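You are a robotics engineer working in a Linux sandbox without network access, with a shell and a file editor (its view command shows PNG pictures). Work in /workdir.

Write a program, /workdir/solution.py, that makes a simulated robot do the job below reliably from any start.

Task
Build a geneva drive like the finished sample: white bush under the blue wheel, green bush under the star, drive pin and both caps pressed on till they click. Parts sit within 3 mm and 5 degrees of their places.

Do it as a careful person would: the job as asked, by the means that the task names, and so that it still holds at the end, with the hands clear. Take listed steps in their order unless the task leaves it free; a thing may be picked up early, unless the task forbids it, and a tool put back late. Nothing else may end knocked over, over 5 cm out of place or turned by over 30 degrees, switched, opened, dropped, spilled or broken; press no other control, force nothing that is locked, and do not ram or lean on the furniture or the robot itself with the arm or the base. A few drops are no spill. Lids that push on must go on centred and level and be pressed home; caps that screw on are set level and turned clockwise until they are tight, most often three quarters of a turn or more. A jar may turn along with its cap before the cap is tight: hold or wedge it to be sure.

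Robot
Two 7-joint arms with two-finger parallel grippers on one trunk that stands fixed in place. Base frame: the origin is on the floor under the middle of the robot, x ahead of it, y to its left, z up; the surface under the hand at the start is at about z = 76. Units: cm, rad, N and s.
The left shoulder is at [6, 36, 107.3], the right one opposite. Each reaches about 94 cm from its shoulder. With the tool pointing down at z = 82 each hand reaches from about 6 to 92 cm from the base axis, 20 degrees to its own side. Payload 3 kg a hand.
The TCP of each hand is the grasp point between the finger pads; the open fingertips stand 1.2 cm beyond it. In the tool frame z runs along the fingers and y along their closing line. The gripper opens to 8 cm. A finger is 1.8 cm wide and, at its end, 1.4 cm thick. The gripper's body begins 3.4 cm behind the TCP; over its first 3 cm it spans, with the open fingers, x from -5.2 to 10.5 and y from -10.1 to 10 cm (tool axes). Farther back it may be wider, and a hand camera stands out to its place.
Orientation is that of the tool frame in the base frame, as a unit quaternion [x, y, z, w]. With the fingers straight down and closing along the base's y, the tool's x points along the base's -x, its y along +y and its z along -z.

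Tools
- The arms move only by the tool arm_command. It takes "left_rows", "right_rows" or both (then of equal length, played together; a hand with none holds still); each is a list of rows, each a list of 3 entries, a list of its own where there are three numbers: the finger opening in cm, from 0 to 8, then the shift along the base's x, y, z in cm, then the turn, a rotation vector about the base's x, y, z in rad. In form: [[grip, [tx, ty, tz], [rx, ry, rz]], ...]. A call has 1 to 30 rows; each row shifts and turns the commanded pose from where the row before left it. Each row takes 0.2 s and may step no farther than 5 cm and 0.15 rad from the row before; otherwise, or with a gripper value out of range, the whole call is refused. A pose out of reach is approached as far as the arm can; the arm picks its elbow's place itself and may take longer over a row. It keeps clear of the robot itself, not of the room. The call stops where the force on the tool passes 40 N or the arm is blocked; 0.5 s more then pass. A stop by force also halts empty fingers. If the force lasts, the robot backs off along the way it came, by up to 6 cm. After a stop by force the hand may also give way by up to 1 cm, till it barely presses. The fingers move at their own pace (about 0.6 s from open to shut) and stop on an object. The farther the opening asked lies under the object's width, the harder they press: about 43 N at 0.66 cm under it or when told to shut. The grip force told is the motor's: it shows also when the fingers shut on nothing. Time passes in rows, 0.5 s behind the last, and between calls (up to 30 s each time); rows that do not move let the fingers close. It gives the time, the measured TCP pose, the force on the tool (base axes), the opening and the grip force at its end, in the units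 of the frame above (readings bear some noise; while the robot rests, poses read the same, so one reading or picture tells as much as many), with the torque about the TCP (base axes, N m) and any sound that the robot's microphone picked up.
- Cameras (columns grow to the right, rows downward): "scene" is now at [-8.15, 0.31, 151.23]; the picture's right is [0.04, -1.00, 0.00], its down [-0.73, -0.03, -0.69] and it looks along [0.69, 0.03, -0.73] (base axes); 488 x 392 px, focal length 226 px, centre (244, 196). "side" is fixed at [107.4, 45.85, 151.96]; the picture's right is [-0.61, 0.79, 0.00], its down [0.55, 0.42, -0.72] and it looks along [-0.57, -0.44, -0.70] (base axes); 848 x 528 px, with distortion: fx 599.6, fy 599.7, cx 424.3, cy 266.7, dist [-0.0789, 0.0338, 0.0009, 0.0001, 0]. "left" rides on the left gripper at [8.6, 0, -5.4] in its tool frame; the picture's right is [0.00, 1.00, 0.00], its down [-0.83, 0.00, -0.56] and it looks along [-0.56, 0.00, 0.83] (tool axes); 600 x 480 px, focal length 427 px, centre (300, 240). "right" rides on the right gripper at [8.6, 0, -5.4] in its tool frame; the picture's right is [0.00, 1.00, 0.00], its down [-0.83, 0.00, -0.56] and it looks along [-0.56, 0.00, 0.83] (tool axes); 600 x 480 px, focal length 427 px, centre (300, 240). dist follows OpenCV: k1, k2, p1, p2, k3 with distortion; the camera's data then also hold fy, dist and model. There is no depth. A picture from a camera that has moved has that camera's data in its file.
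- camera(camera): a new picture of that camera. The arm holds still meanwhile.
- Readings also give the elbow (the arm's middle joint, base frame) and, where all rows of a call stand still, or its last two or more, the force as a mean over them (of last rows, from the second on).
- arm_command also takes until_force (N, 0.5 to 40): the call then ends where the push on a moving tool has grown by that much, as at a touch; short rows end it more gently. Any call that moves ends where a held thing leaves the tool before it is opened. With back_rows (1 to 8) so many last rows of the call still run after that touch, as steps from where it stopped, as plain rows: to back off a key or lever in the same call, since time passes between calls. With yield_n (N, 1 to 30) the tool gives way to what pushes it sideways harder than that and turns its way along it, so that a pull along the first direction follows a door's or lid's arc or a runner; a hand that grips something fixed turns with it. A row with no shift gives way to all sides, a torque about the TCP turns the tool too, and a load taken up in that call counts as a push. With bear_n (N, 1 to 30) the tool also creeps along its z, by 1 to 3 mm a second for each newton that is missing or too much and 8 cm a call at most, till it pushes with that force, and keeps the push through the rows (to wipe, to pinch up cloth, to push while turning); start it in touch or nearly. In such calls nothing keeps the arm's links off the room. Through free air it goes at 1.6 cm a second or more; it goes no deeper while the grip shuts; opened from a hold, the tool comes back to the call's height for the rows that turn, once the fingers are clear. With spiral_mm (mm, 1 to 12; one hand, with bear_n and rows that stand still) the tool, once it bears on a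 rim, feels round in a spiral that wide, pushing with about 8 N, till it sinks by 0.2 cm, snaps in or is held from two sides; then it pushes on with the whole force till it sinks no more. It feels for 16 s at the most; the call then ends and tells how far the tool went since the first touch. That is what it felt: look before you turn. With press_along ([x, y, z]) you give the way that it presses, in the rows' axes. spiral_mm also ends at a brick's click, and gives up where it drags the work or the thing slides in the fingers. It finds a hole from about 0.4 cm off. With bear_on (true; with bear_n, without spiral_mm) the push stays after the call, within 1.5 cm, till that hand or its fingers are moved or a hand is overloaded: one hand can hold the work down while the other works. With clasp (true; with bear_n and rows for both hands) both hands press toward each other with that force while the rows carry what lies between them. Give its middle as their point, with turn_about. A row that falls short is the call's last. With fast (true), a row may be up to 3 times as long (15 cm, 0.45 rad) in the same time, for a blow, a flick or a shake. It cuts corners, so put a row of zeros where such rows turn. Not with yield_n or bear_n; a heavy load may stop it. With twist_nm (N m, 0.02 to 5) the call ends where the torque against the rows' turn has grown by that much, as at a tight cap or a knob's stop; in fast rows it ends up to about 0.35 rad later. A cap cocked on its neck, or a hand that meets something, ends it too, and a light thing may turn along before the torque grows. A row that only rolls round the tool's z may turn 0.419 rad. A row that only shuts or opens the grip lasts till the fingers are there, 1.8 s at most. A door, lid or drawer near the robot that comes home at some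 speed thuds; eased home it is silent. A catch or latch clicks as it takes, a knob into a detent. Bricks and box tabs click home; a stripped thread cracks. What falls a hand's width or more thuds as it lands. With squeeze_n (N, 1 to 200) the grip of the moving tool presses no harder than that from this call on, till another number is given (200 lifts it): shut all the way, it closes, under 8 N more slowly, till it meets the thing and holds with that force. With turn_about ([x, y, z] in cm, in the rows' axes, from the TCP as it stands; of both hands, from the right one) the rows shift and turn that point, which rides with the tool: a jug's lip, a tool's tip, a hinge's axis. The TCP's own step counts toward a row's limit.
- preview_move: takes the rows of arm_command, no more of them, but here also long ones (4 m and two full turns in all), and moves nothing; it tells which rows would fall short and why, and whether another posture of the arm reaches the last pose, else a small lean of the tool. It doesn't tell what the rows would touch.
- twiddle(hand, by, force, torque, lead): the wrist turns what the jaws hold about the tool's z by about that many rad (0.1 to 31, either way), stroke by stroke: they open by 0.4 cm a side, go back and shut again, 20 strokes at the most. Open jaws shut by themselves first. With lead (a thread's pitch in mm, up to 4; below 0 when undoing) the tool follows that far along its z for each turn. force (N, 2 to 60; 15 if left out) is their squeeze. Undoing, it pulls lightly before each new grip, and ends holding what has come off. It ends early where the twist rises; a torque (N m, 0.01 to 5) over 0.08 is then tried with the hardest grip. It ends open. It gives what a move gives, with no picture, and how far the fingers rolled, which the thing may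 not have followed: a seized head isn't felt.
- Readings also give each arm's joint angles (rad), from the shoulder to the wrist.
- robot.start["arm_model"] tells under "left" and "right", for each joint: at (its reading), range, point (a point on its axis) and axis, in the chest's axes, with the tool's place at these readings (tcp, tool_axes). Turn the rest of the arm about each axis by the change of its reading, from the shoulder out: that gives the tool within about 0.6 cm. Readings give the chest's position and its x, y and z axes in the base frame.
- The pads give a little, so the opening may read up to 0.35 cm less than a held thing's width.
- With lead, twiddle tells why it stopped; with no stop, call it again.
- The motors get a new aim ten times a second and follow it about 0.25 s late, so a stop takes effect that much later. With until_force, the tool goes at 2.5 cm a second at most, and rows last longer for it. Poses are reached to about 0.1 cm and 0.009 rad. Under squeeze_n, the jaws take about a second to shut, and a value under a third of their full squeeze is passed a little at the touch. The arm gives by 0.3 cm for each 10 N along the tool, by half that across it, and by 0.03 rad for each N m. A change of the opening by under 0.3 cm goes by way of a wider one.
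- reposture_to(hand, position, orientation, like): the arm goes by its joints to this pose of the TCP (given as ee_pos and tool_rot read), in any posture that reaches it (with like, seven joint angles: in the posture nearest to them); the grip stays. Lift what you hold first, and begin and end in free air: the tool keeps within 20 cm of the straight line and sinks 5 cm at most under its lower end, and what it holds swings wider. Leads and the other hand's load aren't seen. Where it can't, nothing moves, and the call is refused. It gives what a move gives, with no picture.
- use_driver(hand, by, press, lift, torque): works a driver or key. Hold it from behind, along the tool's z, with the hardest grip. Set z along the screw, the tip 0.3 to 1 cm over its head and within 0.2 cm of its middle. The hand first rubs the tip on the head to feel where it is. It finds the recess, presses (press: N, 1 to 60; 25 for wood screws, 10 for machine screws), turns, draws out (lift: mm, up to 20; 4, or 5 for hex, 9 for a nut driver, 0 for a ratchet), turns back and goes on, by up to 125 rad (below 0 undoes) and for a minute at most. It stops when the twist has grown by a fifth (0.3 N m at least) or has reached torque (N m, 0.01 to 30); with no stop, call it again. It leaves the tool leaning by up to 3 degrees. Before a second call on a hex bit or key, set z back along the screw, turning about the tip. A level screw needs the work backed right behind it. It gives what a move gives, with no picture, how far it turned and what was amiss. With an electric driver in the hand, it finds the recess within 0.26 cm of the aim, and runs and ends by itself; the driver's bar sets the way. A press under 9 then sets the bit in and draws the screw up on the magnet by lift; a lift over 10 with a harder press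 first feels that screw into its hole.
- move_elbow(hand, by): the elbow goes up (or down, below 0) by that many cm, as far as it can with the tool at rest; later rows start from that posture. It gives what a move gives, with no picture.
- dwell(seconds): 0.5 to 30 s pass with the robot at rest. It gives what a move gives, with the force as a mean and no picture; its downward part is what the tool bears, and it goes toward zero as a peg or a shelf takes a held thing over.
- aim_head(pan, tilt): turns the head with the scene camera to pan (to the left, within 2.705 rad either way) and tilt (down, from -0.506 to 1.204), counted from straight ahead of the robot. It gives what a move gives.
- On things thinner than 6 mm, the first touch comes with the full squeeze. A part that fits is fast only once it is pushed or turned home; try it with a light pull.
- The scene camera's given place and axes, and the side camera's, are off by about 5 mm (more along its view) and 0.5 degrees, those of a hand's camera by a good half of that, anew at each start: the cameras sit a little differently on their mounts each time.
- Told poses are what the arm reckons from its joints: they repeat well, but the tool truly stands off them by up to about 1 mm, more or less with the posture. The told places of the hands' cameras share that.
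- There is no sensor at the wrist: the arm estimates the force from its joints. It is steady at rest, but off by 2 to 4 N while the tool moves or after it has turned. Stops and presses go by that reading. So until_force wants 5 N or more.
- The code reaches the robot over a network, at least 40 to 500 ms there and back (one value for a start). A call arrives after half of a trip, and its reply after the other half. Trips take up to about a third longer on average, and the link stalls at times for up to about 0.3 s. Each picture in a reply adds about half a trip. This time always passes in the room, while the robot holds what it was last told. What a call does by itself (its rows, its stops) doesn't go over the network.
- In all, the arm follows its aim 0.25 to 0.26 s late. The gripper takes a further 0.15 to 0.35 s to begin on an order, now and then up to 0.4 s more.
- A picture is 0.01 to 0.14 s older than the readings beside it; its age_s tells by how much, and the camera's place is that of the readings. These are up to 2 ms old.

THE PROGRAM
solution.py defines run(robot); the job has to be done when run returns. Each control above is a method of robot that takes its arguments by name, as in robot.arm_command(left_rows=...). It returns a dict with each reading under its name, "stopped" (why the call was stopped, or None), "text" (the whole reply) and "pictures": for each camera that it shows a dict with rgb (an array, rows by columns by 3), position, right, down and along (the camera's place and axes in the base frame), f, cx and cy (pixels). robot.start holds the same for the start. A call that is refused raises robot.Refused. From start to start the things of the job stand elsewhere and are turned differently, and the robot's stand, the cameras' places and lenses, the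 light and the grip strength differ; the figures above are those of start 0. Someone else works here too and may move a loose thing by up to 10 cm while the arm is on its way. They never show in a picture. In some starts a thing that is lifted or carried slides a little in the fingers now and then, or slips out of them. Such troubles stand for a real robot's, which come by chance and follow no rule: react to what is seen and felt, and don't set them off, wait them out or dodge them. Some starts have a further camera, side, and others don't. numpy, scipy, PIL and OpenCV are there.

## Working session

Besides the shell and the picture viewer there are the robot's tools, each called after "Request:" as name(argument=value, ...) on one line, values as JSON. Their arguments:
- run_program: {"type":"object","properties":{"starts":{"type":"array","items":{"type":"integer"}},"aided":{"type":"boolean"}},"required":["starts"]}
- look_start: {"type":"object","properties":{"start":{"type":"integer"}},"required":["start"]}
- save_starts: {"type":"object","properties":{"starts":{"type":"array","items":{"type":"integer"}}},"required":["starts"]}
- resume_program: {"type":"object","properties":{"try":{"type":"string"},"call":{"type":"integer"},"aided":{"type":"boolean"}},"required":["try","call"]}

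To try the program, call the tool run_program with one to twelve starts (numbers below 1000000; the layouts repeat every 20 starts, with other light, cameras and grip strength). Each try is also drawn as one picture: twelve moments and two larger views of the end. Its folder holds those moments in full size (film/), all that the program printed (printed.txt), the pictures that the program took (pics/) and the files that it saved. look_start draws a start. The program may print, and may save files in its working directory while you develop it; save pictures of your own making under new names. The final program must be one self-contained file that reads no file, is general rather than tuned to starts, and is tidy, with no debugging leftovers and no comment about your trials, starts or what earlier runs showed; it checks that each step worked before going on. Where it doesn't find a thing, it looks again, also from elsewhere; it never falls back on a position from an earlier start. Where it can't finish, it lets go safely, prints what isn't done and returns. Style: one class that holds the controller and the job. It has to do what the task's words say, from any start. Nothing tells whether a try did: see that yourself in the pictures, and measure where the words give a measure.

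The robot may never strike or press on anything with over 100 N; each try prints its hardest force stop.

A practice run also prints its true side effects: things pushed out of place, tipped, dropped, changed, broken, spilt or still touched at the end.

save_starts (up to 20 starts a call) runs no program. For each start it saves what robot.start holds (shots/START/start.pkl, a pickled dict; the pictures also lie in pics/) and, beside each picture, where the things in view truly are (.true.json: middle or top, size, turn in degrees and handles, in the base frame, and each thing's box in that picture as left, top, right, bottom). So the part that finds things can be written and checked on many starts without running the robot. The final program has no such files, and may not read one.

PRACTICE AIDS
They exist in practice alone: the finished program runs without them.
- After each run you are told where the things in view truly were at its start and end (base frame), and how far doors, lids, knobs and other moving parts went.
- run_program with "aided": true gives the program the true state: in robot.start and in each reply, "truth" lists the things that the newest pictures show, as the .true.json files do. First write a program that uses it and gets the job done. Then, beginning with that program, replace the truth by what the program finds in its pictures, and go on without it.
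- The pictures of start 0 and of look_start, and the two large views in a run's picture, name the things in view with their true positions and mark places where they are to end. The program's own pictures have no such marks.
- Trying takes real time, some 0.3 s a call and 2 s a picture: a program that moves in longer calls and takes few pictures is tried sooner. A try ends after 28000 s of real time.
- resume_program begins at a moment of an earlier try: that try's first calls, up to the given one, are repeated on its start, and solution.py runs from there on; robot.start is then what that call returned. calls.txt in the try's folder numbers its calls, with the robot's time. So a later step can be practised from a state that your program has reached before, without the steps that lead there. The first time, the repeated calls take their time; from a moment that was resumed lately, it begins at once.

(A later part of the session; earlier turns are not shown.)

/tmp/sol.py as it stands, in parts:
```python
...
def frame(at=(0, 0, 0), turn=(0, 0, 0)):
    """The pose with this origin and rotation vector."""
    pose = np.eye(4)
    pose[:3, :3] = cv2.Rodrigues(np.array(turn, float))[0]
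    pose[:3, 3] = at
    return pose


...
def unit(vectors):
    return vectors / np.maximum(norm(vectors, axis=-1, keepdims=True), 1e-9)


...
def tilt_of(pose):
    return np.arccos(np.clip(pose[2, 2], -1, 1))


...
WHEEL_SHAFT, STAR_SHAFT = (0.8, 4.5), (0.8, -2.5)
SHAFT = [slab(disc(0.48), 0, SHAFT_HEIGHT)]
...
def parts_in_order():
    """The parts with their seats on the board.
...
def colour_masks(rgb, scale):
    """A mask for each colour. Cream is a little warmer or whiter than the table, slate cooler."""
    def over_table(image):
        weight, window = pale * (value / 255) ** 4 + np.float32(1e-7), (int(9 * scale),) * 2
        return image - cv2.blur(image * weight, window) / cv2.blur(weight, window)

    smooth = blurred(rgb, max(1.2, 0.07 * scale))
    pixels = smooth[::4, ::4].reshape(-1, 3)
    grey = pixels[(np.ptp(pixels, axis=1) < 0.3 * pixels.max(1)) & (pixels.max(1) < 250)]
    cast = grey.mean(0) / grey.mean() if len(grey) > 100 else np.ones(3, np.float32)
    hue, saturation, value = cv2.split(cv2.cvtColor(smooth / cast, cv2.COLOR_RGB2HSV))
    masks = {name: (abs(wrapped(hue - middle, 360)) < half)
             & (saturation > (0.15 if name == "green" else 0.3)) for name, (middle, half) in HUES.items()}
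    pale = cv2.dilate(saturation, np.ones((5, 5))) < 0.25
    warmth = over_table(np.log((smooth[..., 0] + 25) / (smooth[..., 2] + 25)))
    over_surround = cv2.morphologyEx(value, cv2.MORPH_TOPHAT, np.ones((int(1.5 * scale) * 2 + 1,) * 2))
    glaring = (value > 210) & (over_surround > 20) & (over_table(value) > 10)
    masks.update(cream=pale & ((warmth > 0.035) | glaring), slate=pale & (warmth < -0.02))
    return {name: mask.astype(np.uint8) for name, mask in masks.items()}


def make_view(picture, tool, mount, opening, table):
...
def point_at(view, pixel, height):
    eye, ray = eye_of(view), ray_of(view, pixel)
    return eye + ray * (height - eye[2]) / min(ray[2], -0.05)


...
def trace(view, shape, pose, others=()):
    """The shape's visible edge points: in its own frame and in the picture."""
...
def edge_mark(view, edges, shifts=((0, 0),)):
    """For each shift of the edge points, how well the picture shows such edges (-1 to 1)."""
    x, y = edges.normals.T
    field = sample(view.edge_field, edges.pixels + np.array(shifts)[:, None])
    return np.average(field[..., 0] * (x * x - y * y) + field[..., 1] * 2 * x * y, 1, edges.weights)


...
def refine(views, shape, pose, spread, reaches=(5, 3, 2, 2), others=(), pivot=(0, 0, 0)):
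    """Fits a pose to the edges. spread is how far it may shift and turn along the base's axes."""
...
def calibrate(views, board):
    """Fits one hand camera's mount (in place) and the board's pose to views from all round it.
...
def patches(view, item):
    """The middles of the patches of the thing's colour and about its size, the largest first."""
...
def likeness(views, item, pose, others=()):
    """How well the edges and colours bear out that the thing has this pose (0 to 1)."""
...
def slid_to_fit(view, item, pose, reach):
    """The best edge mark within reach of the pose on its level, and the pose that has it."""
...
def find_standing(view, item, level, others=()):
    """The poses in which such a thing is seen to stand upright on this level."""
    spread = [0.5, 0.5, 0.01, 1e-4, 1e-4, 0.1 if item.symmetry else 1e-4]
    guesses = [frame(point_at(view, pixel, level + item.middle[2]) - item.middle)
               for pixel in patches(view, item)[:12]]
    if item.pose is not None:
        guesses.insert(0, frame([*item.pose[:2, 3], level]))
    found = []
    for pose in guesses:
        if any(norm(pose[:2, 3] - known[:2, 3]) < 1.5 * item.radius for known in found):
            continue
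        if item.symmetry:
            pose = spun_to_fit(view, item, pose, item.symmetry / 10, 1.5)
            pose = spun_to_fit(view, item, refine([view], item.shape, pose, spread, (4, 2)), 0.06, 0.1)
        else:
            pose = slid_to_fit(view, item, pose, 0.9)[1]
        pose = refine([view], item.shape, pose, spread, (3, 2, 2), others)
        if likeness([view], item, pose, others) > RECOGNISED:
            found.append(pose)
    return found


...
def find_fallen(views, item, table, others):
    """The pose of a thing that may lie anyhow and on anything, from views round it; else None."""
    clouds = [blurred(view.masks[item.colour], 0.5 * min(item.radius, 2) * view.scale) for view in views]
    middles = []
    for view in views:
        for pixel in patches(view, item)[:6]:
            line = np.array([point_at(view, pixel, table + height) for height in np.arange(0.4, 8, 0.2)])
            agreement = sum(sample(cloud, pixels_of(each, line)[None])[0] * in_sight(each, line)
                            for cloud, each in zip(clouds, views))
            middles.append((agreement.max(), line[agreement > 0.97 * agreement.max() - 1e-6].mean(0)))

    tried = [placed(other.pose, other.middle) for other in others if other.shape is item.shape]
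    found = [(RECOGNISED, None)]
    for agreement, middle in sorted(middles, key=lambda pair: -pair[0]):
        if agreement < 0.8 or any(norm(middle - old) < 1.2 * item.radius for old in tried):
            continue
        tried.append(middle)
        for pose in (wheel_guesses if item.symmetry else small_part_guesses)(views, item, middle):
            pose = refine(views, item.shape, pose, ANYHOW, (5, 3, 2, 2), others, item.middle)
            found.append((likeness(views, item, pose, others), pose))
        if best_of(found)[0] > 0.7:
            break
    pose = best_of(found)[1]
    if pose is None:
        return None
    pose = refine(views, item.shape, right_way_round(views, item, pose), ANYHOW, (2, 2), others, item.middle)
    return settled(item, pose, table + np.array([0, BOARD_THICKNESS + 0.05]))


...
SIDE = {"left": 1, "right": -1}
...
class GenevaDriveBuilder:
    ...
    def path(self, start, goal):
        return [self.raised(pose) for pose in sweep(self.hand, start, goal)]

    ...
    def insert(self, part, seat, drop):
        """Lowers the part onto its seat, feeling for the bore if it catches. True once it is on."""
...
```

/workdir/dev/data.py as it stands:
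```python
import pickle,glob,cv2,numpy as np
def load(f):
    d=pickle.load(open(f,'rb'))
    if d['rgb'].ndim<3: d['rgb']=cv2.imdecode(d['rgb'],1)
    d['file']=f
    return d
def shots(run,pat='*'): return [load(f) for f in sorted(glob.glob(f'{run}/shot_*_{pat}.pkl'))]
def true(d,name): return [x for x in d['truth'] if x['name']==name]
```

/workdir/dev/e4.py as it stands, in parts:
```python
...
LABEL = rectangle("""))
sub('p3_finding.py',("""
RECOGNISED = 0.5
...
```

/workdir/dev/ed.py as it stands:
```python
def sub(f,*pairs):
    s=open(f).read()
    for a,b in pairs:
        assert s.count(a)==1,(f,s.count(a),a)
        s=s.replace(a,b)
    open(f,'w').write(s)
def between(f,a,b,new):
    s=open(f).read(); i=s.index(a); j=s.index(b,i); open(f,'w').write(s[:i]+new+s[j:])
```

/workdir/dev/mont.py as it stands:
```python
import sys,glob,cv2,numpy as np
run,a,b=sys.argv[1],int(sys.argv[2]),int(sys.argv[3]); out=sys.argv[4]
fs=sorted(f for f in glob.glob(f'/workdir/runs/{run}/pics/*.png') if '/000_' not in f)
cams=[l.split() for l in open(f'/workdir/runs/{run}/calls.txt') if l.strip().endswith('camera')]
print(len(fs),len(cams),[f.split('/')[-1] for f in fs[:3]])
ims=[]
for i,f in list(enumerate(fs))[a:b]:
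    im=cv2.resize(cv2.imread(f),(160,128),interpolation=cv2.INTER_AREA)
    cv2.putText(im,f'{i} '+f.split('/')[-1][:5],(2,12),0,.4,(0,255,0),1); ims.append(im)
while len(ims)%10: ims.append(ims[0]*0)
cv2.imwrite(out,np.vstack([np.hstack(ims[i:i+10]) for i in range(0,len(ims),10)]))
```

Request:
run_program(starts=[400,402,405,406,408,409,412,414,415,416,417,419])

```text
start 400: the program ran to its end; ended at 420 s after 218 calls; force stops 0; side effects: none; picture: runs/031_start400/film.png
truly, at the start (base frame, cm): short bush middle [55.0, 12.2, 76.5], turned 91.0 degrees; long bush middle [55.0, 17.6, 77.0], turned -112.0 degrees; drive wheel middle [56.4, -10.9, 77.5], turned -16.0 degrees; star wheel middle [74.5, -9.7, 77.0], turned -72.0 degrees; drive pin middle [63.2, 34.9, 78.2], turned 129.0 degrees; shaft cap middle [48.3, 7.6, 76.7], turned -61.0 degrees; shaft cap middle [66.8, 33.1, 76.7], turned -2.0 degrees; pin rest middle [76.0, 32.0, 76.7], turned -90.0 degrees; finished geneva sample middle [70.5, 52.0, 79.8], turned -90.0 degrees; geneva drive board middle [70.0, 12.0, 79.5], turned -90.0 degrees
truly, at the end (base frame, cm): short bush middle [70.9, 16.5, 78.6], turned 105.0 degrees; long bush middle [70.9, 9.5, 79.1], turned -143.0 degrees; drive wheel middle [70.9, 16.5, 80.5], turned 90.0 degrees; star wheel middle [70.9, 9.5, 81.0], turned -30.0 degrees; drive pin middle [70.9, 19.9, 81.4], turned 90.0 degrees; shaft cap middle [70.9, 16.5, 82.9], turned -61.0 degrees; shaft cap middle [70.9, 9.5, 82.9], turned -3.0 degrees; finished geneva sample middle [70.5, 52.0, 79.8], turned -90.0 degrees

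start 402: the program ran to its end; ended at 388 s after 207 calls; force stops 0; side effects: none; picture: runs/031_start402/film.png
truly, at the start (base frame, cm): short bush middle [52.0, 1.9, 76.5], turned 149.0 degrees; long bush middle [45.9, 0.8, 77.0], turned 76.0 degrees; drive wheel middle [53.4, -20.1, 77.5], turned 34.0 degrees; star wheel middle [67.6, -16.4, 77.0], turned 91.0 degrees; drive pin middle [57.0, 22.8, 78.2], turned -93.0 degrees; shaft cap middle [52.0, 7.4, 76.7], turned -15.0 degrees; shaft cap middle [68.8, 16.6, 76.7], turned -11.0 degrees; geneva drive board middle [65.0, 2.0, 79.5], turned -90.0 degrees; pin rest middle [71.0, 22.0, 76.7], turned -90.0 degrees; finished geneva sample middle [65.5, 42.0, 79.8], turned -90.0 degrees; model carrier middle [87.1, 5.2, 80.5], turned -91.0 degrees
truly, at the end (base frame, cm): short bush middle [65.9, 6.4, 78.6], turned 159.0 degrees; long bush middle [65.9, -0.6, 79.1], turned 87.0 degrees; drive wheel middle [65.9, 6.4, 80.5], turned 91.0 degrees; star wheel middle [65.9, -0.6, 81.0], turned 90.0 degrees; drive pin middle [65.8, 9.9, 81.4], turned -113.0 degrees; shaft cap middle [65.9, 6.4, 82.9], turned -24.0 degrees; shaft cap middle [65.9, -0.6, 82.9], turned -1.0 degrees; finished geneva sample middle [65.5, 42.0, 79.8], turned -90.0 degrees

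start 405: the program ran to its end; ended at 348 s after 207 calls; force stops 0; side effects: none; picture: runs/031_start405/film.png
truly, at the start (base frame, cm): short bush middle [60.2, 6.9, 76.5], turned 29.0 degrees; long bush middle [68.7, 13.3, 77.0], turned -106.0 degrees; drive wheel middle [53.9, -19.1, 77.5], turned -176.0 degrees; star wheel middle [73.9, -29.1, 77.0], turned 123.0 degrees; drive pin middle [52.2, 6.7, 78.2], turned -93.0 degrees; shaft cap middle [57.0, 19.3, 76.7], turned 60.0 degrees; shaft cap middle [56.1, 0.3, 76.7], turned 113.0 degrees; pin rest middle [76.0, 12.0, 76.7], turned -90.0 degrees; finished geneva sample middle [70.5, 32.0, 79.8], turned -90.0 degrees; brake lever middle [91.0, 23.6, 90.0], turned to 0.0 degrees (shut 0.0, open -35.0); geneva drive board middle [70.0, -8.0, 79.5], turned -90.0 degrees; model carrier middle [92.1, -4.8, 80.5], turned -91.0 degrees; hand wheel middle [104.8, 34.4, 96.7], turned to -0.0 degrees (shut 0.0, open 360.0)
truly, at the end (base frame, cm): short bush middle [70.9, -3.5, 78.6], turned 19.0 degrees; long bush middle [70.8, -10.5, 79.1], turned -76.0 degrees; drive wheel middle [70.8, -3.5, 80.5], turned 89.0 degrees; star wheel middle [70.8, -10.5, 81.0], turned 150.0 degrees; drive pin middle [70.9, 0.0, 81.4], turned -93.0 degrees; shaft cap middle [70.8, -10.5, 82.9], turned 40.0 degrees; shaft cap middle [70.8, -3.5, 82.9], turned 113.0 degrees; finished geneva sample middle [70.5, 32.0, 79.8], turned -90.0 degrees
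truly, parts that move: brake lever turns from 0 (shut) to -35 (open) degrees: 0 at the start, 0 to 0 on the way, 0 at the end; hand wheel turns from 0 (shut) to 360 (open) degrees: -0 at the start, -0 to -0 on the way, -0 at the end

start 406: the program ran to its end; ended at 396 s after 250 calls; force stops 0; side effects: none; picture: runs/031_start406/film.png
truly, at the start (base frame, cm): short bush middle [50.5, 18.4, 76.5], turned 29.0 degrees; long bush middle [51.9, 8.9, 77.0], turned 28.0 degrees; drive wheel middle [52.7, 0.1, 77.5], turned 94.0 degrees; star wheel middle [77.4, -24.8, 77.0], turned 2.0 degrees; drive pin middle [59.9, 22.9, 78.2], turned -89.0 degrees; shaft cap middle [54.7, 13.5, 76.7], turned 101.0 degrees; shaft cap middle [70.7, 11.8, 76.7], turned -80.0 degrees; finished geneva sample middle [70.5, 37.0, 79.8], turned -90.0 degrees; geneva drive board middle [70.0, -3.0, 79.5], turned -90.0 degrees; pin rest middle [76.0, 17.0, 76.7], turned -90.0 degrees; brake lever middle [91.0, 28.6, 90.0], turned to 0.0 degrees (shut 0.0, open -35.0)
truly, at the end (base frame, cm): short bush middle [70.9, 1.5, 78.6], turned -1.0 degrees; long bush middle [70.9, -5.5, 79.1], turned 38.0 degrees; drive wheel middle [70.9, 1.5, 80.5], turned 88.0 degrees; star wheel middle [70.9, -5.5, 81.0], turned 30.0 degrees; drive pin middle [71.0, 5.0, 81.4], turned -99.0 degrees; shaft cap middle [70.9, -5.5, 82.9], turned 81.0 degrees; shaft cap middle [70.9, 1.5, 82.9], turned -90.0 degrees; finished geneva sample middle [70.5, 37.0, 79.8], turned -90.0 degrees
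truly, parts that move: brake lever turns from 0 (shut) to -35 (open) degrees: 0 at the start, 0 to 0 on the way, 0 at the end

start 408: the program ran to its end; ended at 159 s after 68 calls; force stops 0; side effects: none; picture: runs/031_start408/film.png
truly, at the start (base frame, cm): short bush middle [46.4, 33.2, 76.5], turned 74.0 degrees; long bush middle [56.2, 37.2, 77.0], turned 29.0 degrees; drive wheel middle [38.3, -10.0, 77.5], turned 145.0 degrees; star wheel middle [56.9, -10.1, 77.0], turned -112.0 degrees; drive pin middle [59.6, 26.9, 78.2], turned 120.0 degrees; shaft cap middle [41.1, 1.3, 76.7], turned 136.0 degrees; shaft cap middle [48.4, 27.2, 76.7], turned -127.0 degrees; geneva drive board middle [55.0, 12.0, 79.5], turned -90.0 degrees; model carrier middle [77.1, 15.2, 80.5], turned -91.0 degrees; misprinted bracket middle [88.5, 14.0, 78.4], turned -90.0 degrees; pin rest middle [61.0, 32.0, 76.7], turned -90.0 degrees; printed hatch middle [90.8, 8.5, 78.4], turned -90.0 degrees; hardboard base middle [87.5, 17.0, 76.9], turned -90.0 degrees; finished geneva sample middle [55.5, 52.0, 79.8], turned -90.0 degrees; brake lever middle [76.0, 43.6, 90.0], turned to 0.0 degrees (shut 0.0, open -35.0); model railcar middle [92.3, -16.8, 80.2], turned -93.0 degrees
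truly, at the end (base frame, cm): short bush middle [46.4, 33.2, 76.5], turned 74.0 degrees; long bush middle [56.2, 37.2, 77.0], turned 29.0 degrees; drive wheel middle [38.3, -10.0, 77.5], turned 145.0 degrees; star wheel middle [56.9, -10.1, 77.0], turned -112.0 degrees; drive pin middle [59.6, 26.9, 78.2], turned 120.0 degrees; shaft cap middle [41.1, 1.3, 76.7], turned 136.0 degrees; shaft cap middle [48.4, 27.2, 76.7], turned -127.0 degrees; finished geneva sample middle [55.5, 52.0, 79.8], turned -90.0 degrees; pin rest middle [61.0, 32.0, 76.7], turned -90.0 degrees; brake lever middle [76.0, 43.6, 90.0], turned to 0.0 degrees (shut 0.0, open -35.0); geneva drive board middle [55.0, 12.0, 79.5], turned -90.0 degrees
truly, parts that move: brake lever turns from 0 (shut) to -35 (open) degrees: 0 at the start, 0 to 0 on the way, 0 at the end
Stopped: the white bush lies where no hand can take it. Not done: white bush, blue wheel, green bush, star, drive pin, wheel's cap, star's cap.

start 409: the program ran to its end; ended at 326 s after 203 calls; force stops 0; side effects: none; picture: runs/031_start409/film.png
truly, at the start (base frame, cm): short bush middle [63.8, 6.2, 76.5], turned 6.0 degrees; long bush middle [64.6, 16.2, 77.0], turned -179.0 degrees; drive wheel middle [56.0, -28.6, 77.5], turned 92.0 degrees; star wheel middle [70.3, -30.3, 77.0], turned -73.0 degrees; drive pin middle [80.9, -3.1, 78.2], turned 162.0 degrees; shaft cap middle [56.7, -12.0, 76.7], turned -114.0 degrees; shaft cap middle [56.1, 12.9, 76.7], turned 50.0 degrees; finished geneva sample middle [70.5, 32.0, 79.8], turned -90.0 degrees; pin rest middle [76.0, 12.0, 76.7], turned -90.0 degrees; geneva drive board middle [70.0, -8.0, 79.5], turned -90.0 degrees
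truly, at the end (base frame, cm): short bush middle [70.8, -3.4, 78.6], turned -15.0 degrees; long bush middle [70.8, -10.4, 79.1], turned -168.0 degrees; drive wheel middle [70.8, -3.4, 80.5], turned 92.0 degrees; star wheel middle [70.8, -10.4, 81.0], turned -30.0 degrees; drive pin middle [70.7, 0.1, 81.4], turned 102.0 degrees; shaft cap middle [70.8, -3.4, 82.9], turned -92.0 degrees; shaft cap middle [70.8, -10.4, 82.9], turned 30.0 degrees; finished geneva sample middle [70.5, 32.0, 79.8], turned -90.0 degrees

start 412: the program ran to its end; ended at 403 s after 248 calls; force stops 0; side effects: none; picture: runs/031_start412/film.png
truly, at the start (base frame, cm): short bush middle [51.0, 10.3, 76.5], turned -34.0 degrees; long bush middle [36.5, 14.7, 77.0], turned 51.0 degrees; drive wheel middle [44.0, -30.8, 77.5], turned -25.0 degrees; star wheel middle [60.4, -29.0, 77.0], turned -96.0 degrees; drive pin middle [38.4, 8.1, 78.2], turned 19.0 degrees; shaft cap middle [41.7, -3.6, 76.7], turned -66.0 degrees; shaft cap middle [45.4, 13.2, 76.7], turned -109.0 degrees; brake lever middle [76.0, 23.6, 90.0], turned to 0.0 degrees (shut 0.0, open -35.0); pin rest middle [61.0, 12.0, 76.7], turned -90.0 degrees; geneva drive board middle [55.0, -8.0, 79.5], turned -90.0 degrees; finished geneva sample middle [55.5, 32.0, 79.8], turned -90.0 degrees; hand wheel middle [89.8, 34.4, 96.7], turned to -0.0 degrees (shut 0.0, open 360.0); model carrier middle [77.1, -4.8, 80.5], turned -91.0 degrees; printed link middle [90.5, 2.5, 78.5], turned -55.0 degrees; brake model middle [81.6, 43.2, 87.2], turned -90.0 degrees
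truly, at the end (base frame, cm): short bush middle [56.0, -3.4, 78.6], turned -44.0 degrees; long bush middle [55.9, -10.5, 79.1], turned 52.0 degrees; drive wheel middle [56.0, -3.4, 80.5], turned 91.0 degrees; star wheel middle [55.9, -10.4, 81.0], turned -90.0 degrees; drive pin middle [55.9, 0.0, 81.4], turned 8.0 degrees; shaft cap middle [55.9, -3.4, 82.9], turned -55.0 degrees; shaft cap middle [55.9, -10.4, 82.9], turned -119.0 degrees; finished geneva sample middle [55.5, 32.0, 79.8], turned -90.0 degrees; brake lever middle [76.0, 23.6, 90.0], turned to 0.0 degrees (shut 0.0, open -35.0)
truly, parts that move: brake lever turns from 0 (shut) to -35 (open) degrees: 0 at the start, 0 to 0 on the way, 0 at the end; hand wheel turns from 0 (shut) to 360 (open) degrees: -0 at the start, -0 to -0 on the way, -0 at the end

start 414: the program ran to its end; ended at 408 s after 228 calls; force stops 0; side effects: none; picture: runs/031_start414/film.png
truly, at the start (base frame, cm): short bush middle [44.4, 14.5, 76.5], turned 11.0 degrees; long bush middle [60.1, 23.5, 77.0], turned -57.0 degrees; drive wheel middle [40.6, 0.7, 77.5], turned -13.0 degrees; star wheel middle [66.1, -18.5, 77.0], turned -95.0 degrees; drive pin middle [51.8, 23.5, 78.2], turned 142.0 degrees; shaft cap middle [52.5, 16.2, 76.7], turned -5.0 degrees; shaft cap middle [46.9, 21.6, 76.7], turned 53.0 degrees; brake lever middle [81.0, 33.6, 90.0], turned to 0.0 degrees (shut 0.0, open -35.0); finished geneva sample middle [60.5, 42.0, 79.8], turned -90.0 degrees; geneva drive board middle [60.0, 2.0, 79.5], turned -90.0 degrees; pin rest middle [66.0, 22.0, 76.7], turned -90.0 degrees; model carrier middle [82.1, 5.2, 80.5], turned -91.0 degrees; brake model middle [86.6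, 53.2, 87.2], turned -90.0 degrees
truly, at the end (base frame, cm): short bush middle [60.9, 6.5, 78.6], turned -10.0 degrees; long bush middle [60.9, -0.5, 79.1], turned -74.0 degrees; drive wheel middle [60.9, 6.5, 80.5], turned 90.0 degrees; star wheel middle [60.9, -0.5, 81.0], turned -90.0 degrees; drive pin middle [60.9, 10.0, 81.4], turned 133.0 degrees; shaft cap middle [60.9, 6.5, 82.9], turned -25.0 degrees; shaft cap middle [60.9, -0.5, 82.9], turned 33.0 degrees; finished geneva sample middle [60.5, 42.0, 79.8], turned -90.0 degrees; brake lever middle [81.0, 33.6, 90.0], turned to 0.0 degrees (shut 0.0, open -35.0); pin rest middle [66.0, 22.0, 76.7], turned -90.0 degrees
truly, parts that move: brake lever turns from 0 (shut) to -35 (open) degrees: 0 at the start, 0 to 0 on the way, 0 at the end

start 415: the program ran to its end; ended at 483 s after 235 calls; force stops 0; side effects: none; picture: runs/031_start415/film.png
truly, at the start (base frame, cm): short bush middle [48.4, -0.7, 76.5], turned 170.0 degrees; long bush middle [49.1, 25.3, 77.0], turned -77.0 degrees; drive wheel middle [50.8, -22.4, 77.5], turned 6.0 degrees; star wheel middle [67.0, -25.3, 77.0], turned -70.0 degrees; drive pin middle [53.5, -9.6, 78.2], turned 124.0 degrees; shaft cap middle [53.8, 15.6, 76.7], turned -34.0 degrees; shaft cap middle [64.5, 14.5, 76.7], turned 34.0 degrees; pin rest middle [71.0, 17.0, 76.7], turned -90.0 degrees; finished geneva sample middle [65.5, 37.0, 79.8], turned -90.0 degrees; geneva drive board middle [65.0, -3.0, 79.5], turned -90.0 degrees
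truly, at the end (base frame, cm): short bush middle [65.9, 1.5, 78.6], turned 160.0 degrees; long bush middle [65.9, -5.5, 79.1], turned -77.0 degrees; drive wheel middle [65.9, 1.5, 80.5], turned 90.0 degrees; star wheel middle [65.9, -5.5, 81.0], turned -30.0 degrees; drive pin middle [65.9, 5.0, 81.4], turned 135.0 degrees; shaft cap middle [65.9, -5.5, 82.9], turned -43.0 degrees; shaft cap middle [65.9, 1.5, 82.9], turned 14.0 degrees; finished geneva sample middle [65.5, 37.0, 79.8], turned -90.0 degrees

start 416: the program ran to its end; ended at 345 s after 210 calls; force stops 0; side effects: none; picture: runs/031_start416/film.png
truly, at the start (base frame, cm): short bush middle [49.9, 3.3, 76.5], turned 168.0 degrees; long bush middle [49.7, -10.1, 77.0], turned 32.0 degrees; drive wheel middle [53.9, -24.7, 77.5], turned -69.0 degrees; star wheel middle [69.1, -25.5, 77.0], turned 105.0 degrees; drive pin middle [48.0, -4.5, 78.2], turned -84.0 degrees; shaft cap middle [72.6, 10.9, 76.7], turned -110.0 degrees; shaft cap middle [58.8, 14.7, 76.7], turned -127.0 degrees; brake lever middle [86.0, 28.6, 90.0], turned to 0.0 degrees (shut 0.0, open -35.0); finished geneva sample middle [65.5, 37.0, 79.8], turned -90.0 degrees; pin rest middle [71.0, 17.0, 76.7], turned -90.0 degrees; geneva drive board middle [65.0, -3.0, 79.5], turned -90.0 degrees
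truly, at the end (base frame, cm): short bush middle [65.9, 1.4, 78.6], turned 178.0 degrees; long bush middle [65.9, -5.5, 79.1], turned 22.0 degrees; drive wheel middle [65.9, 1.4, 80.5], turned 91.0 degrees; star wheel middle [65.8, -5.6, 81.0], turned 150.0 degrees; drive pin middle [65.8, 4.9, 81.4], turned -84.0 degrees; shaft cap middle [65.9, 1.4, 82.9], turned -30.0 degrees; shaft cap middle [65.8, -5.6, 82.9], turned -137.0 degrees; finished geneva sample middle [65.5, 37.0, 79.8], turned -90.0 degrees
truly, parts that move: brake lever turns from 0 (shut) to -35 (open) degrees: 0 at the start, 0 to 0 on the way, 0 at the end

start 417: the program ran to its end; ended at 335 s after 213 calls; force stops 0; side effects: none; picture: runs/031_start417/film.png
truly, at the start (base frame, cm): short bush middle [61.2, -6.3, 76.5], turned -35.0 degrees; long bush middle [57.1, 4.3, 77.0], turned -147.0 degrees; drive wheel middle [55.9, -19.5, 77.5], turned -123.0 degrees; star wheel middle [71.2, -20.9, 77.0], turned 178.0 degrees; drive pin middle [83.0, 16.4, 78.2], turned -72.0 degrees; shaft cap middle [60.9, -2.0, 76.7], turned -95.0 degrees; shaft cap middle [61.9, 22.1, 76.7], turned -152.0 degrees; pin rest middle [81.0, 22.0, 76.7], turned -90.0 degrees; finished geneva sample middle [75.5, 42.0, 79.8], turned -90.0 degrees; geneva drive board middle [75.0, 2.0, 79.5], turned -90.0 degrees; brake lever middle [96.0, 33.6, 90.0], turned to 0.0 degrees (shut 0.0, open -35.0)
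truly, at the end (base frame, cm): short bush middle [75.9, 6.5, 78.6], turned -15.0 degrees; long bush middle [75.9, -0.5, 79.1], turned -128.0 degrees; drive wheel middle [75.9, 6.5, 80.5], turned 91.0 degrees; star wheel middle [75.9, -0.5, 81.0], turned -150.0 degrees; drive pin middle [75.8, 10.0, 81.4], turned -111.0 degrees; shaft cap middle [75.9, 6.5, 82.9], turned -105.0 degrees; shaft cap middle [75.9, -0.5, 82.9], turned -122.0 degrees; finished geneva sample middle [75.5, 42.0, 79.8], turned -90.0 degrees
truly, parts that move: brake lever turns from 0 (shut) to -35 (open) degrees: 0 at the start, 0 to 0 on the way, 0 at the end

start 419: the program ran to its end; ended at 359 s after 215 calls; force stops 0; side effects: none; picture: runs/031_start419/film.png
truly, at the start (base frame, cm): short bush middle [38.3, 14.3, 76.5], turned 36.0 degrees; long bush middle [36.3, 7.3, 77.0], turned -48.0 degrees; drive wheel middle [38.5, -3.9, 77.5], turned -67.0 degrees; star wheel middle [60.8, -15.7, 77.0], turned -83.0 degrees; drive pin middle [45.6, 32.4, 78.2], turned -78.0 degrees; shaft cap middle [42.2, 19.5, 76.7], turned -166.0 degrees; shaft cap middle [48.8, 23.8, 76.7], turned 92.0 degrees; finished geneva sample middle [55.5, 47.0, 79.8], turned -90.0 degrees; geneva drive board middle [55.0, 7.0, 79.5], turned -90.0 degrees; brake lever middle [76.0, 38.6, 90.0], turned to 0.0 degrees (shut 0.0, open -35.0); model carrier middle [77.1, 10.2, 80.5], turned -91.0 degrees; pin rest middle [61.0, 27.0, 76.7], turned -90.0 degrees; misprinted bracket middle [88.5, 9.0, 78.4], turned -90.0 degrees; hand wheel middle [89.8, 49.5, 96.7], turned to -0.0 degrees (shut 0.0, open 360.0); printed hatch middle [90.8, 3.5, 78.4], turned -90.0 degrees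; hardboard base middle [87.5, 12.0, 76.9], turned -90.0 degrees
truly, at the end (base frame, cm): short bush middle [55.8, 11.6, 78.6], turned 25.0 degrees; long bush middle [55.8, 4.6, 79.1], turned -48.0 degrees; drive wheel middle [55.8, 11.5, 80.5], turned 88.0 degrees; star wheel middle [55.8, 4.5, 81.0], turned -90.0 degrees; drive pin middle [55.9, 15.0, 81.4], turned -107.0 degrees; shaft cap middle [55.8, 11.6, 82.9], turned -176.0 degrees; shaft cap middle [55.8, 4.6, 82.9], turned 72.0 degrees; finished geneva sample middle [55.5, 47.0, 79.8], turned -90.0 degrees; brake lever middle [76.0, 38.6, 90.0], turned to 0.0 degrees (shut 0.0, open -35.0); pin rest middle [61.0, 27.0, 76.7], turned -90.0 degrees
truly, parts that move: brake lever turns from 0 (shut) to -35 (open) degrees: 0 at the start, 0 to 0 on the way, 0 at the end; hand wheel turns from 0 (shut) to 360 (open) degrees: -0 at the start, -0 to -0 on the way, -0 at the end
```

```bash
cd /workdir/dev; export OMP_NUM_THREADS=1 OPENBLAS_NUM_THREADS=1; awk '{printf "%s", substr($4,1,1)}' ../runs/031_start408/calls.txt; echo; ls ../runs/031_start408/pics | grep png | tr '\n' ' '; cat $(ls ../runs/031_start408/pics/*.json | tail -1) | tr -d ' \n' | cut -c1-500; python mont.py 031_start408 0 20 m.png
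```

```text
papacpacpacpacpacpacmpacpaacpapacpacpacpacpacmpacpaacpacpacpacpacmpa
000_left.png 000_right.png 000_scene.png 000_side.png 006_right.png 010_right.png 014_right.png 018_right.png 022_right.png 026_right.png 031_right.png 036_right.png 043_left.png 047_left.png 051_left.png 055_left.png 059_left.png 064_left.png 069_left.png 073_left.png 077_left.png 081_left.png 085_left.png {"position":[60.07,13.7,95.8],"right":[-0.1966,-0.9805,-0.0015],"down":[-0.8081,0.1612,0.5666],"along":[-0.5553,0.1126,-0.8239],"f":427.2,"cx":300.0,"cy":240.0,"age_s":0.035}
19 19 ['006_right.png', '010_right.png', '014_right.png']
```

View /workdir/dev/m.png

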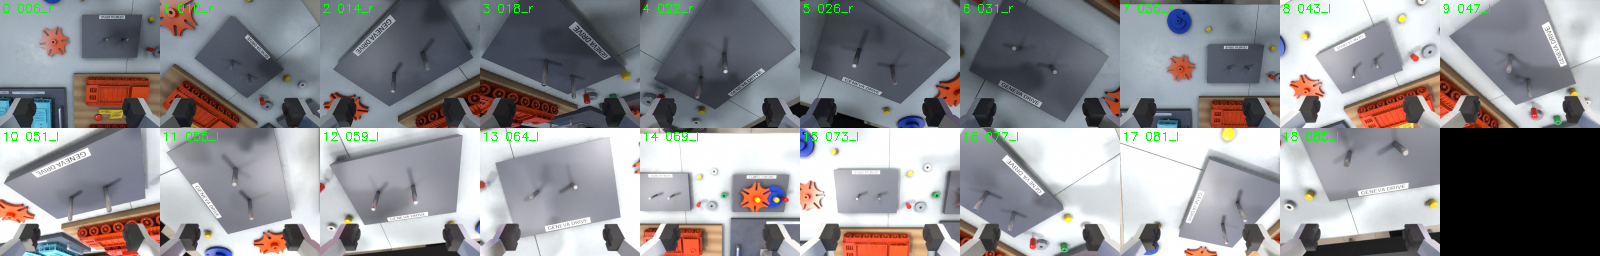

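```bash
cd /workdir/dev; python -c "
import cv2,numpy as np
p='../runs/031_start408/pics/'
cv2.imwrite('m.png',np.hstack([cv2.imread(p+'069_left.png'),cv2.resize(cv2.imread(p+'069_left.png')[70:190,200:350],None,fx=4,fy=4,interpolation=cv2.INTER_CUBIC)]))"; cat reg4.py
```

```text
from reg2 import *
def job(rd):
    F=sorted(glob.glob(rd+'/shot_*_pick.pkl')); S=sorted(glob.glob(rd+'/shot_*_survey.pkl'))
    if not F or not S: return []
    d0=load(F[0]); P=world(d0); M={}
    for f in S: d=load(f); M[d['hand']]=d['mount']
    out=[]
    for f in S:
        d=load(f); d['mount']=M[d['hand']]; d['table']=d0['table']; v=V(d)
        for p in (P[0],P[2],P[4],P[5]):
            q=p.pose
            if trace(v,p.shape,q).share<.99: continue
            p.pose=None; fs=find_standing(v,p,d0['table']); p.pose=q
            good=[likeness([v],p,x) for x in fs if norm((x-q)[:2,3])<.6]
            bad=[np.round(x[:2,3]) for x in fs if norm((x-q)[:2,3])>.6 and p in P[:3:2]] if 0 else [(np.round(x[:2,3]),round(likeness([v],p,x),2)) for x in fs if norm((x-q)[:2,3])>.6 and 'bush' in p.name]
            out.append((f[8:-11],p.name,max(good+[0]),bad))
    return out
if __name__=='__main__':
    Rs=sum(mp.Pool().map(job,sorted(glob.glob('../runs/'+sys.argv[1])),1),[]); G=collections.defaultdict(list)
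    for r in Rs:
        G[r[1]].append(r[2])
        if r[2]<.56 or r[3]: print(r[0],r[1],round(r[2],2),r[3])
    for k,a in G.items(): print(k,len(a),np.round(np.percentile(a,[0,5,25,50]),2))
```

View /workdir/dev/m.png

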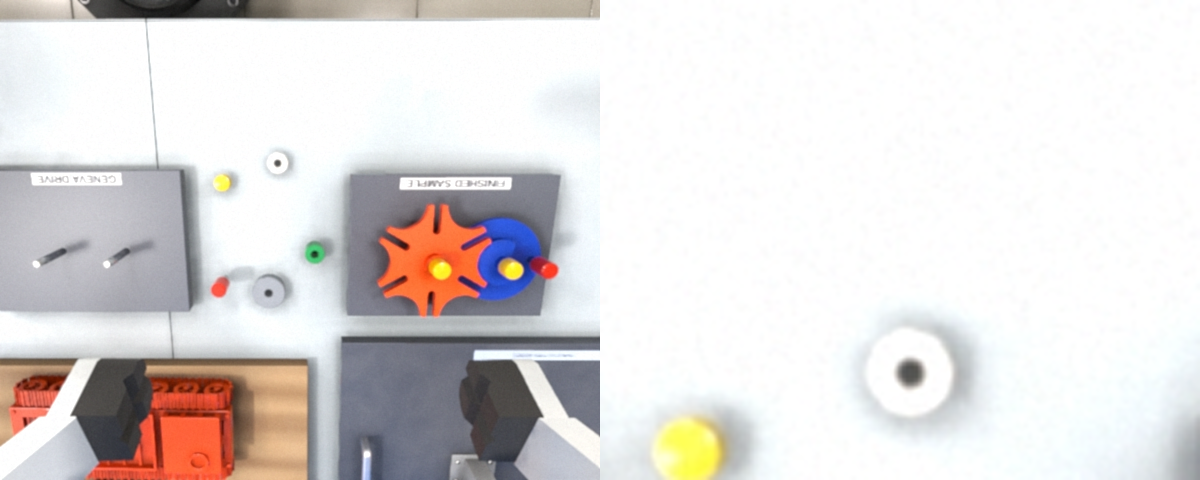

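```bash
cd /workdir/dev; export OMP_NUM_THREADS=1 OPENBLAS_NUM_THREADS=1; cat p[1-5]_*.py > /tmp/sol.py; cat > t25.py <<'E'
import sys,pickle,glob,json; sys.path.insert(0,'/tmp')
from sol import *
np.set_printoptions(precision=2,suppress=True)
told=np.eye(4); told[:3,:3]=np.transpose([[0,1,0],unit(np.array([-.826,0,-.564])),unit(np.array([-.564,0,.826]))]); told[:3,3]=[8.6,0,-5.4]
M={h:told.copy() for h in SIDE}
def V(f):
    d=json.load(open(f[:-3]+'json')); d['rgb']=cv2.imread(f)[...,::-1]
    cam=frame(d['position'],Rotation.from_matrix(np.transpose([d[n] for n in('right','down','along')])).as_rotvec())
    return make_view(d,cam@inv(told),M[f.split('_')[-1][:-4]],8,76.)
vs=[V(f) for f in sorted(glob.glob('/workdir/runs/031_start408/pics/*.png')) if '/000_' not in f]
b=frame((55,12,78))
print(calibrate(vs[1:7],b)[1],calibrate(vs[8:14],b)[1])
p=parts_in_order()[0]; true=frame((46.4,33.2,76))
for i in (14,15):
    q=refine([vs[i]],p.shape,slid_to_fit(vs[i],p,true,.6)[1],[.5,.5,.01,1e-4,1e-4,1e-4])
    print(i,'true likeness',likeness([vs[i]],p,q),'edge',edge_mark(vs[i],trace(vs[i],p.shape,q)),'found',[x[:2,3] for x in find_standing(vs[i],p,76.)],'patches',np.array([point_at(vs[i],x,77)[:2] for x in patches(vs[i],p)]).round().tolist())
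sh=[Record(shape=SHAFT,pose=b@frame((*xy,0))) for xy in (WHEEL_SHAFT,STAR_SHAFT)]
q=find_fallen(vs[16:],p,76.,sh)
if q is not None: print('fallen',q[:3,3],tilt_of(q),likeness(vs[16:],p,q,sh),[likeness([v],p,q,sh) for v in vs[16:]])
cv2.imwrite('m.png',np.hstack([cv2.resize(255*v.masks['cream'],(300,240)) for v in vs[14:]]))
E
python t25.py
```

```text
0.2663823681252574 0.3494858560212761
14 true likeness 0.34100152143539775 edge [0.85] found [] patches [[48.0, 9.0], [84.0, 44.0], [76.0, 39.0], [32.0, 18.0], [48.0, 15.0], [49.0, 47.0], [66.0, 19.0], [49.0, 58.0], [57.0, 45.0], [58.0, 5.0], [31.0, 21.0], [49.0, 52.0], [58.0, 13.0], [66.0, 5.0], [31.0, 20.0], [49.0, 51.0]]
15 true likeness 0.34450523942730005 edge [0.83] found [] patches [[56.0, 45.0], [58.0, -6.0], [66.0, 4.0], [55.0, -6.0], [61.0, -9.0], [48.0, 7.0], [48.0, 13.0], [46.0, 33.0], [48.0, 16.0], [58.0, 16.0], [58.0, 8.0], [48.0, 11.0], [48.0, 9.0]]
fallen [32.57  0.41 76.98] 1.0947282411929542 0.4554908361878579 [0.0, np.float64(0.5619255652684566), np.float64(0.3490561071072592)]
```

```bash
cd /workdir/dev; export OMP_NUM_THREADS=1 OPENBLAS_NUM_THREADS=1; python - <<'E'
from ed import sub
sub('p2_vision.py',("glaring = (value > 210) & (over_surround > 20) & (over_table(value) > 10)","glaring = (over_surround > 20) & ((value > 245) | (value > 210) & (over_table(value) > 10))"))
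sub('p3_finding.py',("patches(view, item)[:12]","patches(view, item)[:30]"),("patches(view, item)[:6]","patches(view, item)[:12]"))
E
cat p[1-5]_*.py > /tmp/sol.py; python t25.py | cut -c1-200; cat reg2.py | head -30; cat reg3.py; nproc
```

```text
0.2663823681252574 0.3494858560212761
14 true likeness 0.8525038035884943 edge [0.85] found [array([46.34, 33.08])] patches [[48.0, 10.0], [84.0, 44.0], [76.0, 39.0], [48.0, 15.0], [32.0, 18.0], [46.0, 33.0], [49.0, 47.0], [66.0, 19.0], [
15 true likeness 0.8250755734183236 edge [0.83] found [array([46.29, 33.15])] patches [[56.0, 45.0], [58.0, -6.0], [46.0, 33.0], [61.0, -9.0], [66.0, 4.0], [55.0, -6.0], [48.0, 25.0], [48.0, 13.0], [4
fallen [32.46 16.11 76.79] 1.218465630772963 0.6696714289702453 [np.float64(0.9482233986994291), 0.0, np.float64(0.3911194592410616)]
# regression: hover checks, hold checks and seat checks on stored pictures
from lib import *
import sys,multiprocessing as mp,collections
cv2.setNumThreads(1)
class R: start={}
def builder(d):
    b=GenevaDriveBuilder(R); b.hand=d['hand']; b.board=d['board']; b.table=d['table']
    for p,q in zip(b.parts,d['poses']): p.pose=q
    for p in b.parts:
        if p.pose is not None and b.is_seated(p,.4): p.fitted=True
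        else: return b,p
    return b,None
def job(f):
    d=load(f); b,p=builder(d)
    if p is None or p.pose is None or d['truth'] is None: return None
    kind=f.split('_',4)[-1][:-4]; kind=f[f.index('shot_')+9:-4]; v=V(d); T=true(d,TN[p.name])
    if kind=='pick':
        if d['opening']<p.width+.5: return None
        b.opening=d['opening']; b.search=lambda *a:None; old=p.pose
        r=b.is_as_planned(p,Record(grasp=frame(UP*30)@DOWN),v); L=likeness([v],p,p.pose,b.others(p)); pose=p.pose
    elif kind=='put_on':
        b.hold=d['hold']; r=b.check_hold(p,v); pose=v.tool@b.hold; L=likeness([v],p,pose)
    else:
        r=b.find_on_seat(p,[v])<.15; pose=p.pose; L=likeness([v],p,pose,b.others(p))
    e=min([norm(placed(pose,UP*p.height/2)-x['centre']) for x in T]+[99])
    return kind,p.name[-5:]+(' lean' if tilt_of(v.tool@DOWN)>.35 else ''),L,e,'%s %s %s L%.2f %s'%(f[8:-4],p.name,r,L,err(d,p,pose))
if __name__=='__main__':
    F=[f for k in ('pick','put_on','check_seat') for f in sorted(glob.glob('../runs/%s/shot_*_%s.pkl'%(sys.argv[1],k)))]
    Rs=[r for r in mp.Pool().map(job,F,4) if r]; G=collections.defaultdict(list)
    for r in Rs:
# marks of hover checks and seat checks on all stored pictures
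from reg2 import *
def job(f):
    d=load(f); b,p=builder(d)
    if p is None or p.pose is None: return None
    kind=f[f.index('shot_')+9:-4]; v=V(d); old=p.pose
    if kind=='pick':
        if d['opening']<p.width+.5 or 3.9<d['opening']<4.6: return None
        b.opening=d['opening']; b.search=lambda *a:None
        b.is_as_planned(p,Record(grasp=frame(UP*30)@DOWN),v); r=norm((p.pose-old)[:3,3])
    else: r=b.find_on_seat(p,[v])
    L=likeness([v],p,p.pose,b.others(p))
    e=min([norm(placed(p.pose,UP*p.height/2)-x['centre']) for x in true(d,TN[p.name])]+[99]) if d['truth'] else -1
    return f[8:-4],kind,p.name[-5:] if 'cap' in p.name else p.name,L,r,e
if __name__=='__main__':
    F=[f for k in ('pick','check_seat') for f in sorted(glob.glob('../runs/%s/shot_*_%s.pkl'%(sys.argv[1],k)))]
    Rs=[r for r in mp.Pool().map(job,F,4) if r]; G=collections.defaultdict(list)
    for r in Rs:
        if r[3]>.35 and r[5]<.3: G[r[1:3]].append(r[3:])
        if (r[3]<.56 and r[5]<.3) or (r[3]>.25 and r[5]>.3): print('%s %s %s L%.2f r%.2f e%.2f'%(r[0],'',*r[2:]))
    for k in sorted(G): a=np.array(G[k]); print(k,len(a),'L min %.2f 5%% %.2f med %.2f; err med %.2f'%(a[:,0].min(),np.percentile(a[:,0],5),np.median(a[:,0]),np.median(a[a[:,2]>=0,2])))
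1
```

```bash
cd /workdir/dev; export OMP_NUM_THREADS=1 OPENBLAS_NUM_THREADS=1; cat >> t25.py <<'E'
if q is not None:
    print([round(trace(v,p.shape,q).share,2) for v in vs[16:]]); ims=[]
    for v in vs[16:]:
        im=(np.exp(v.tone)-25).clip(0,255).astype(np.uint8)[...,::-1].copy()
        for x in trace(v,p.shape,q).pixels: cv2.circle(im,tuple(int(t) for t in x),1,(0,0,255),-1)
        ims.append(cv2.resize(im,(400,320),interpolation=cv2.INTER_AREA))
    cv2.imwrite('m.png',np.hstack(ims))
E
python t25.py | tail -1; cat reg1.py; cat lib.py | head -20
```

```text
[np.float64(0.36), np.float64(0.0), np.float64(1.0)]
# regression: find_fallen on all stored search triples that were aimed at the missing part
from lib import *
import sys,time,multiprocessing as mp
cv2.setNumThreads(1)
def triples(run):
    F=sorted(glob.glob(run+'/shot_*_search.pkl')); D=[pickle.load(open(f,'rb')) for f in F]; out=[]; i=0
    while i+2<len(F):
        if all(tilt_of(d['tool']@DOWN)<.1 for d in D[i:i+3]): out.append(F[i:i+3]); i+=3
        else: i+=1
    return out
def job(F):
    S=[load(f) for f in F]; P=world(S[0]); k=[p.pose is None for p in P].index(True); part=P[k]; O=[q for q in P if q.pose is not None]
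    vs=[V(d) for d in S]; t=time.process_time(); p=find_fallen(vs,part,S[0]['table'],O); t=time.process_time()-t
    d=max(S,key=lambda d:len(true(d,TN[part.name]))); T=true(d,TN[part.name])
    T=[x for x in T if all(norm(placed(q.pose,q.middle)-x['centre'])>1 for q in O if q.shape is part.shape)]
    vis=bool(T) and sum(bool(in_sight(v,np.array(T[0]['centre']))) for v in vs)>=3
    ok=(p is None and not vis) or (p is not None and bool(T) and norm(placed(p,UP*part.height/2)-T[0]['centre'])<.3 and abs(wrapped(np.degrees(tilt_of(p))-T[0]['tilt'],180 if 'bush' in part.name else 360))<5)
    L=0 if p is None else likeness(vs,part,p,O)
    return ok,p is not None,L,t,'%s %s %s vis%d L%.2f %.1fs'%(F[0][8:-11],part.name,err(d,part,p),vis,L,t)
if __name__=='__main__':
    J=[t for r in sorted(glob.glob('../runs/'+sys.argv[1])) for t in triples(r)]
    R=mp.Pool().map(job,J,1)
    for r in R:
        if not r[0] or (r[1] and r[2]<.6): print('ok ' if r[0] else 'BAD',r[4])
    print(len(R),'ok',sum(r[0] for r in R),'found',sum(r[1] for r in R),'t max %.1f'%max(r[3] for r in R))
import os,glob
_here=os.path.dirname(os.path.abspath(__file__))
for _f in sorted(glob.glob(_here+'/p[0-9]_*.py')): exec(compile(open(_f).read(),_f,'exec'))
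from data import *
from mont import mont
np.set_printoptions(precision=3,suppress=True,linewidth=170)
_a=0.5972
NOM=np.eye(4); NOM[:3,:3]=np.array([[0,1,0],[-np.cos(_a),0,-np.sin(_a)],[-np.sin(_a),0,np.cos(_a)]]).T; NOM[:3,3]=[8.62,0,-5.41]
def view_of(d,mount,mode='b'):
    h=d['hand']; cam=np.eye(4); cam[:3,:3]=Rotation.from_matrix(np.array([d['right'],d['down'],d['along']]).T).as_matrix(); cam[:3,3]=d['position']
    tool=cam@inv(NOM)
    if mode=='b': tool[:3,3]=d['last'][h+'_ee_pos']
    v=make_view(d,tool,mount,d['last'][h+'_gripper_width'],76.); v.d=d
    return v
def draw(v,items,scale=3,half=None,centre=None):
    im=cv2.resize(v.d['rgb'][...,::-1],None,fx=scale,fy=scale,interpolation=cv2.INTER_CUBIC); allp=[]
    for shape,pose in items:
        e=trace(v,shape,pose); allp.append(e.pixels)
        for u,s in zip(e.pixels,e.weights>.5): cv2.circle(im,tuple(int(a) for a in np.round((u+.5)*scale-.5)),1,(0,255,0) if s else (255,0,255),-1)
    if half:
```

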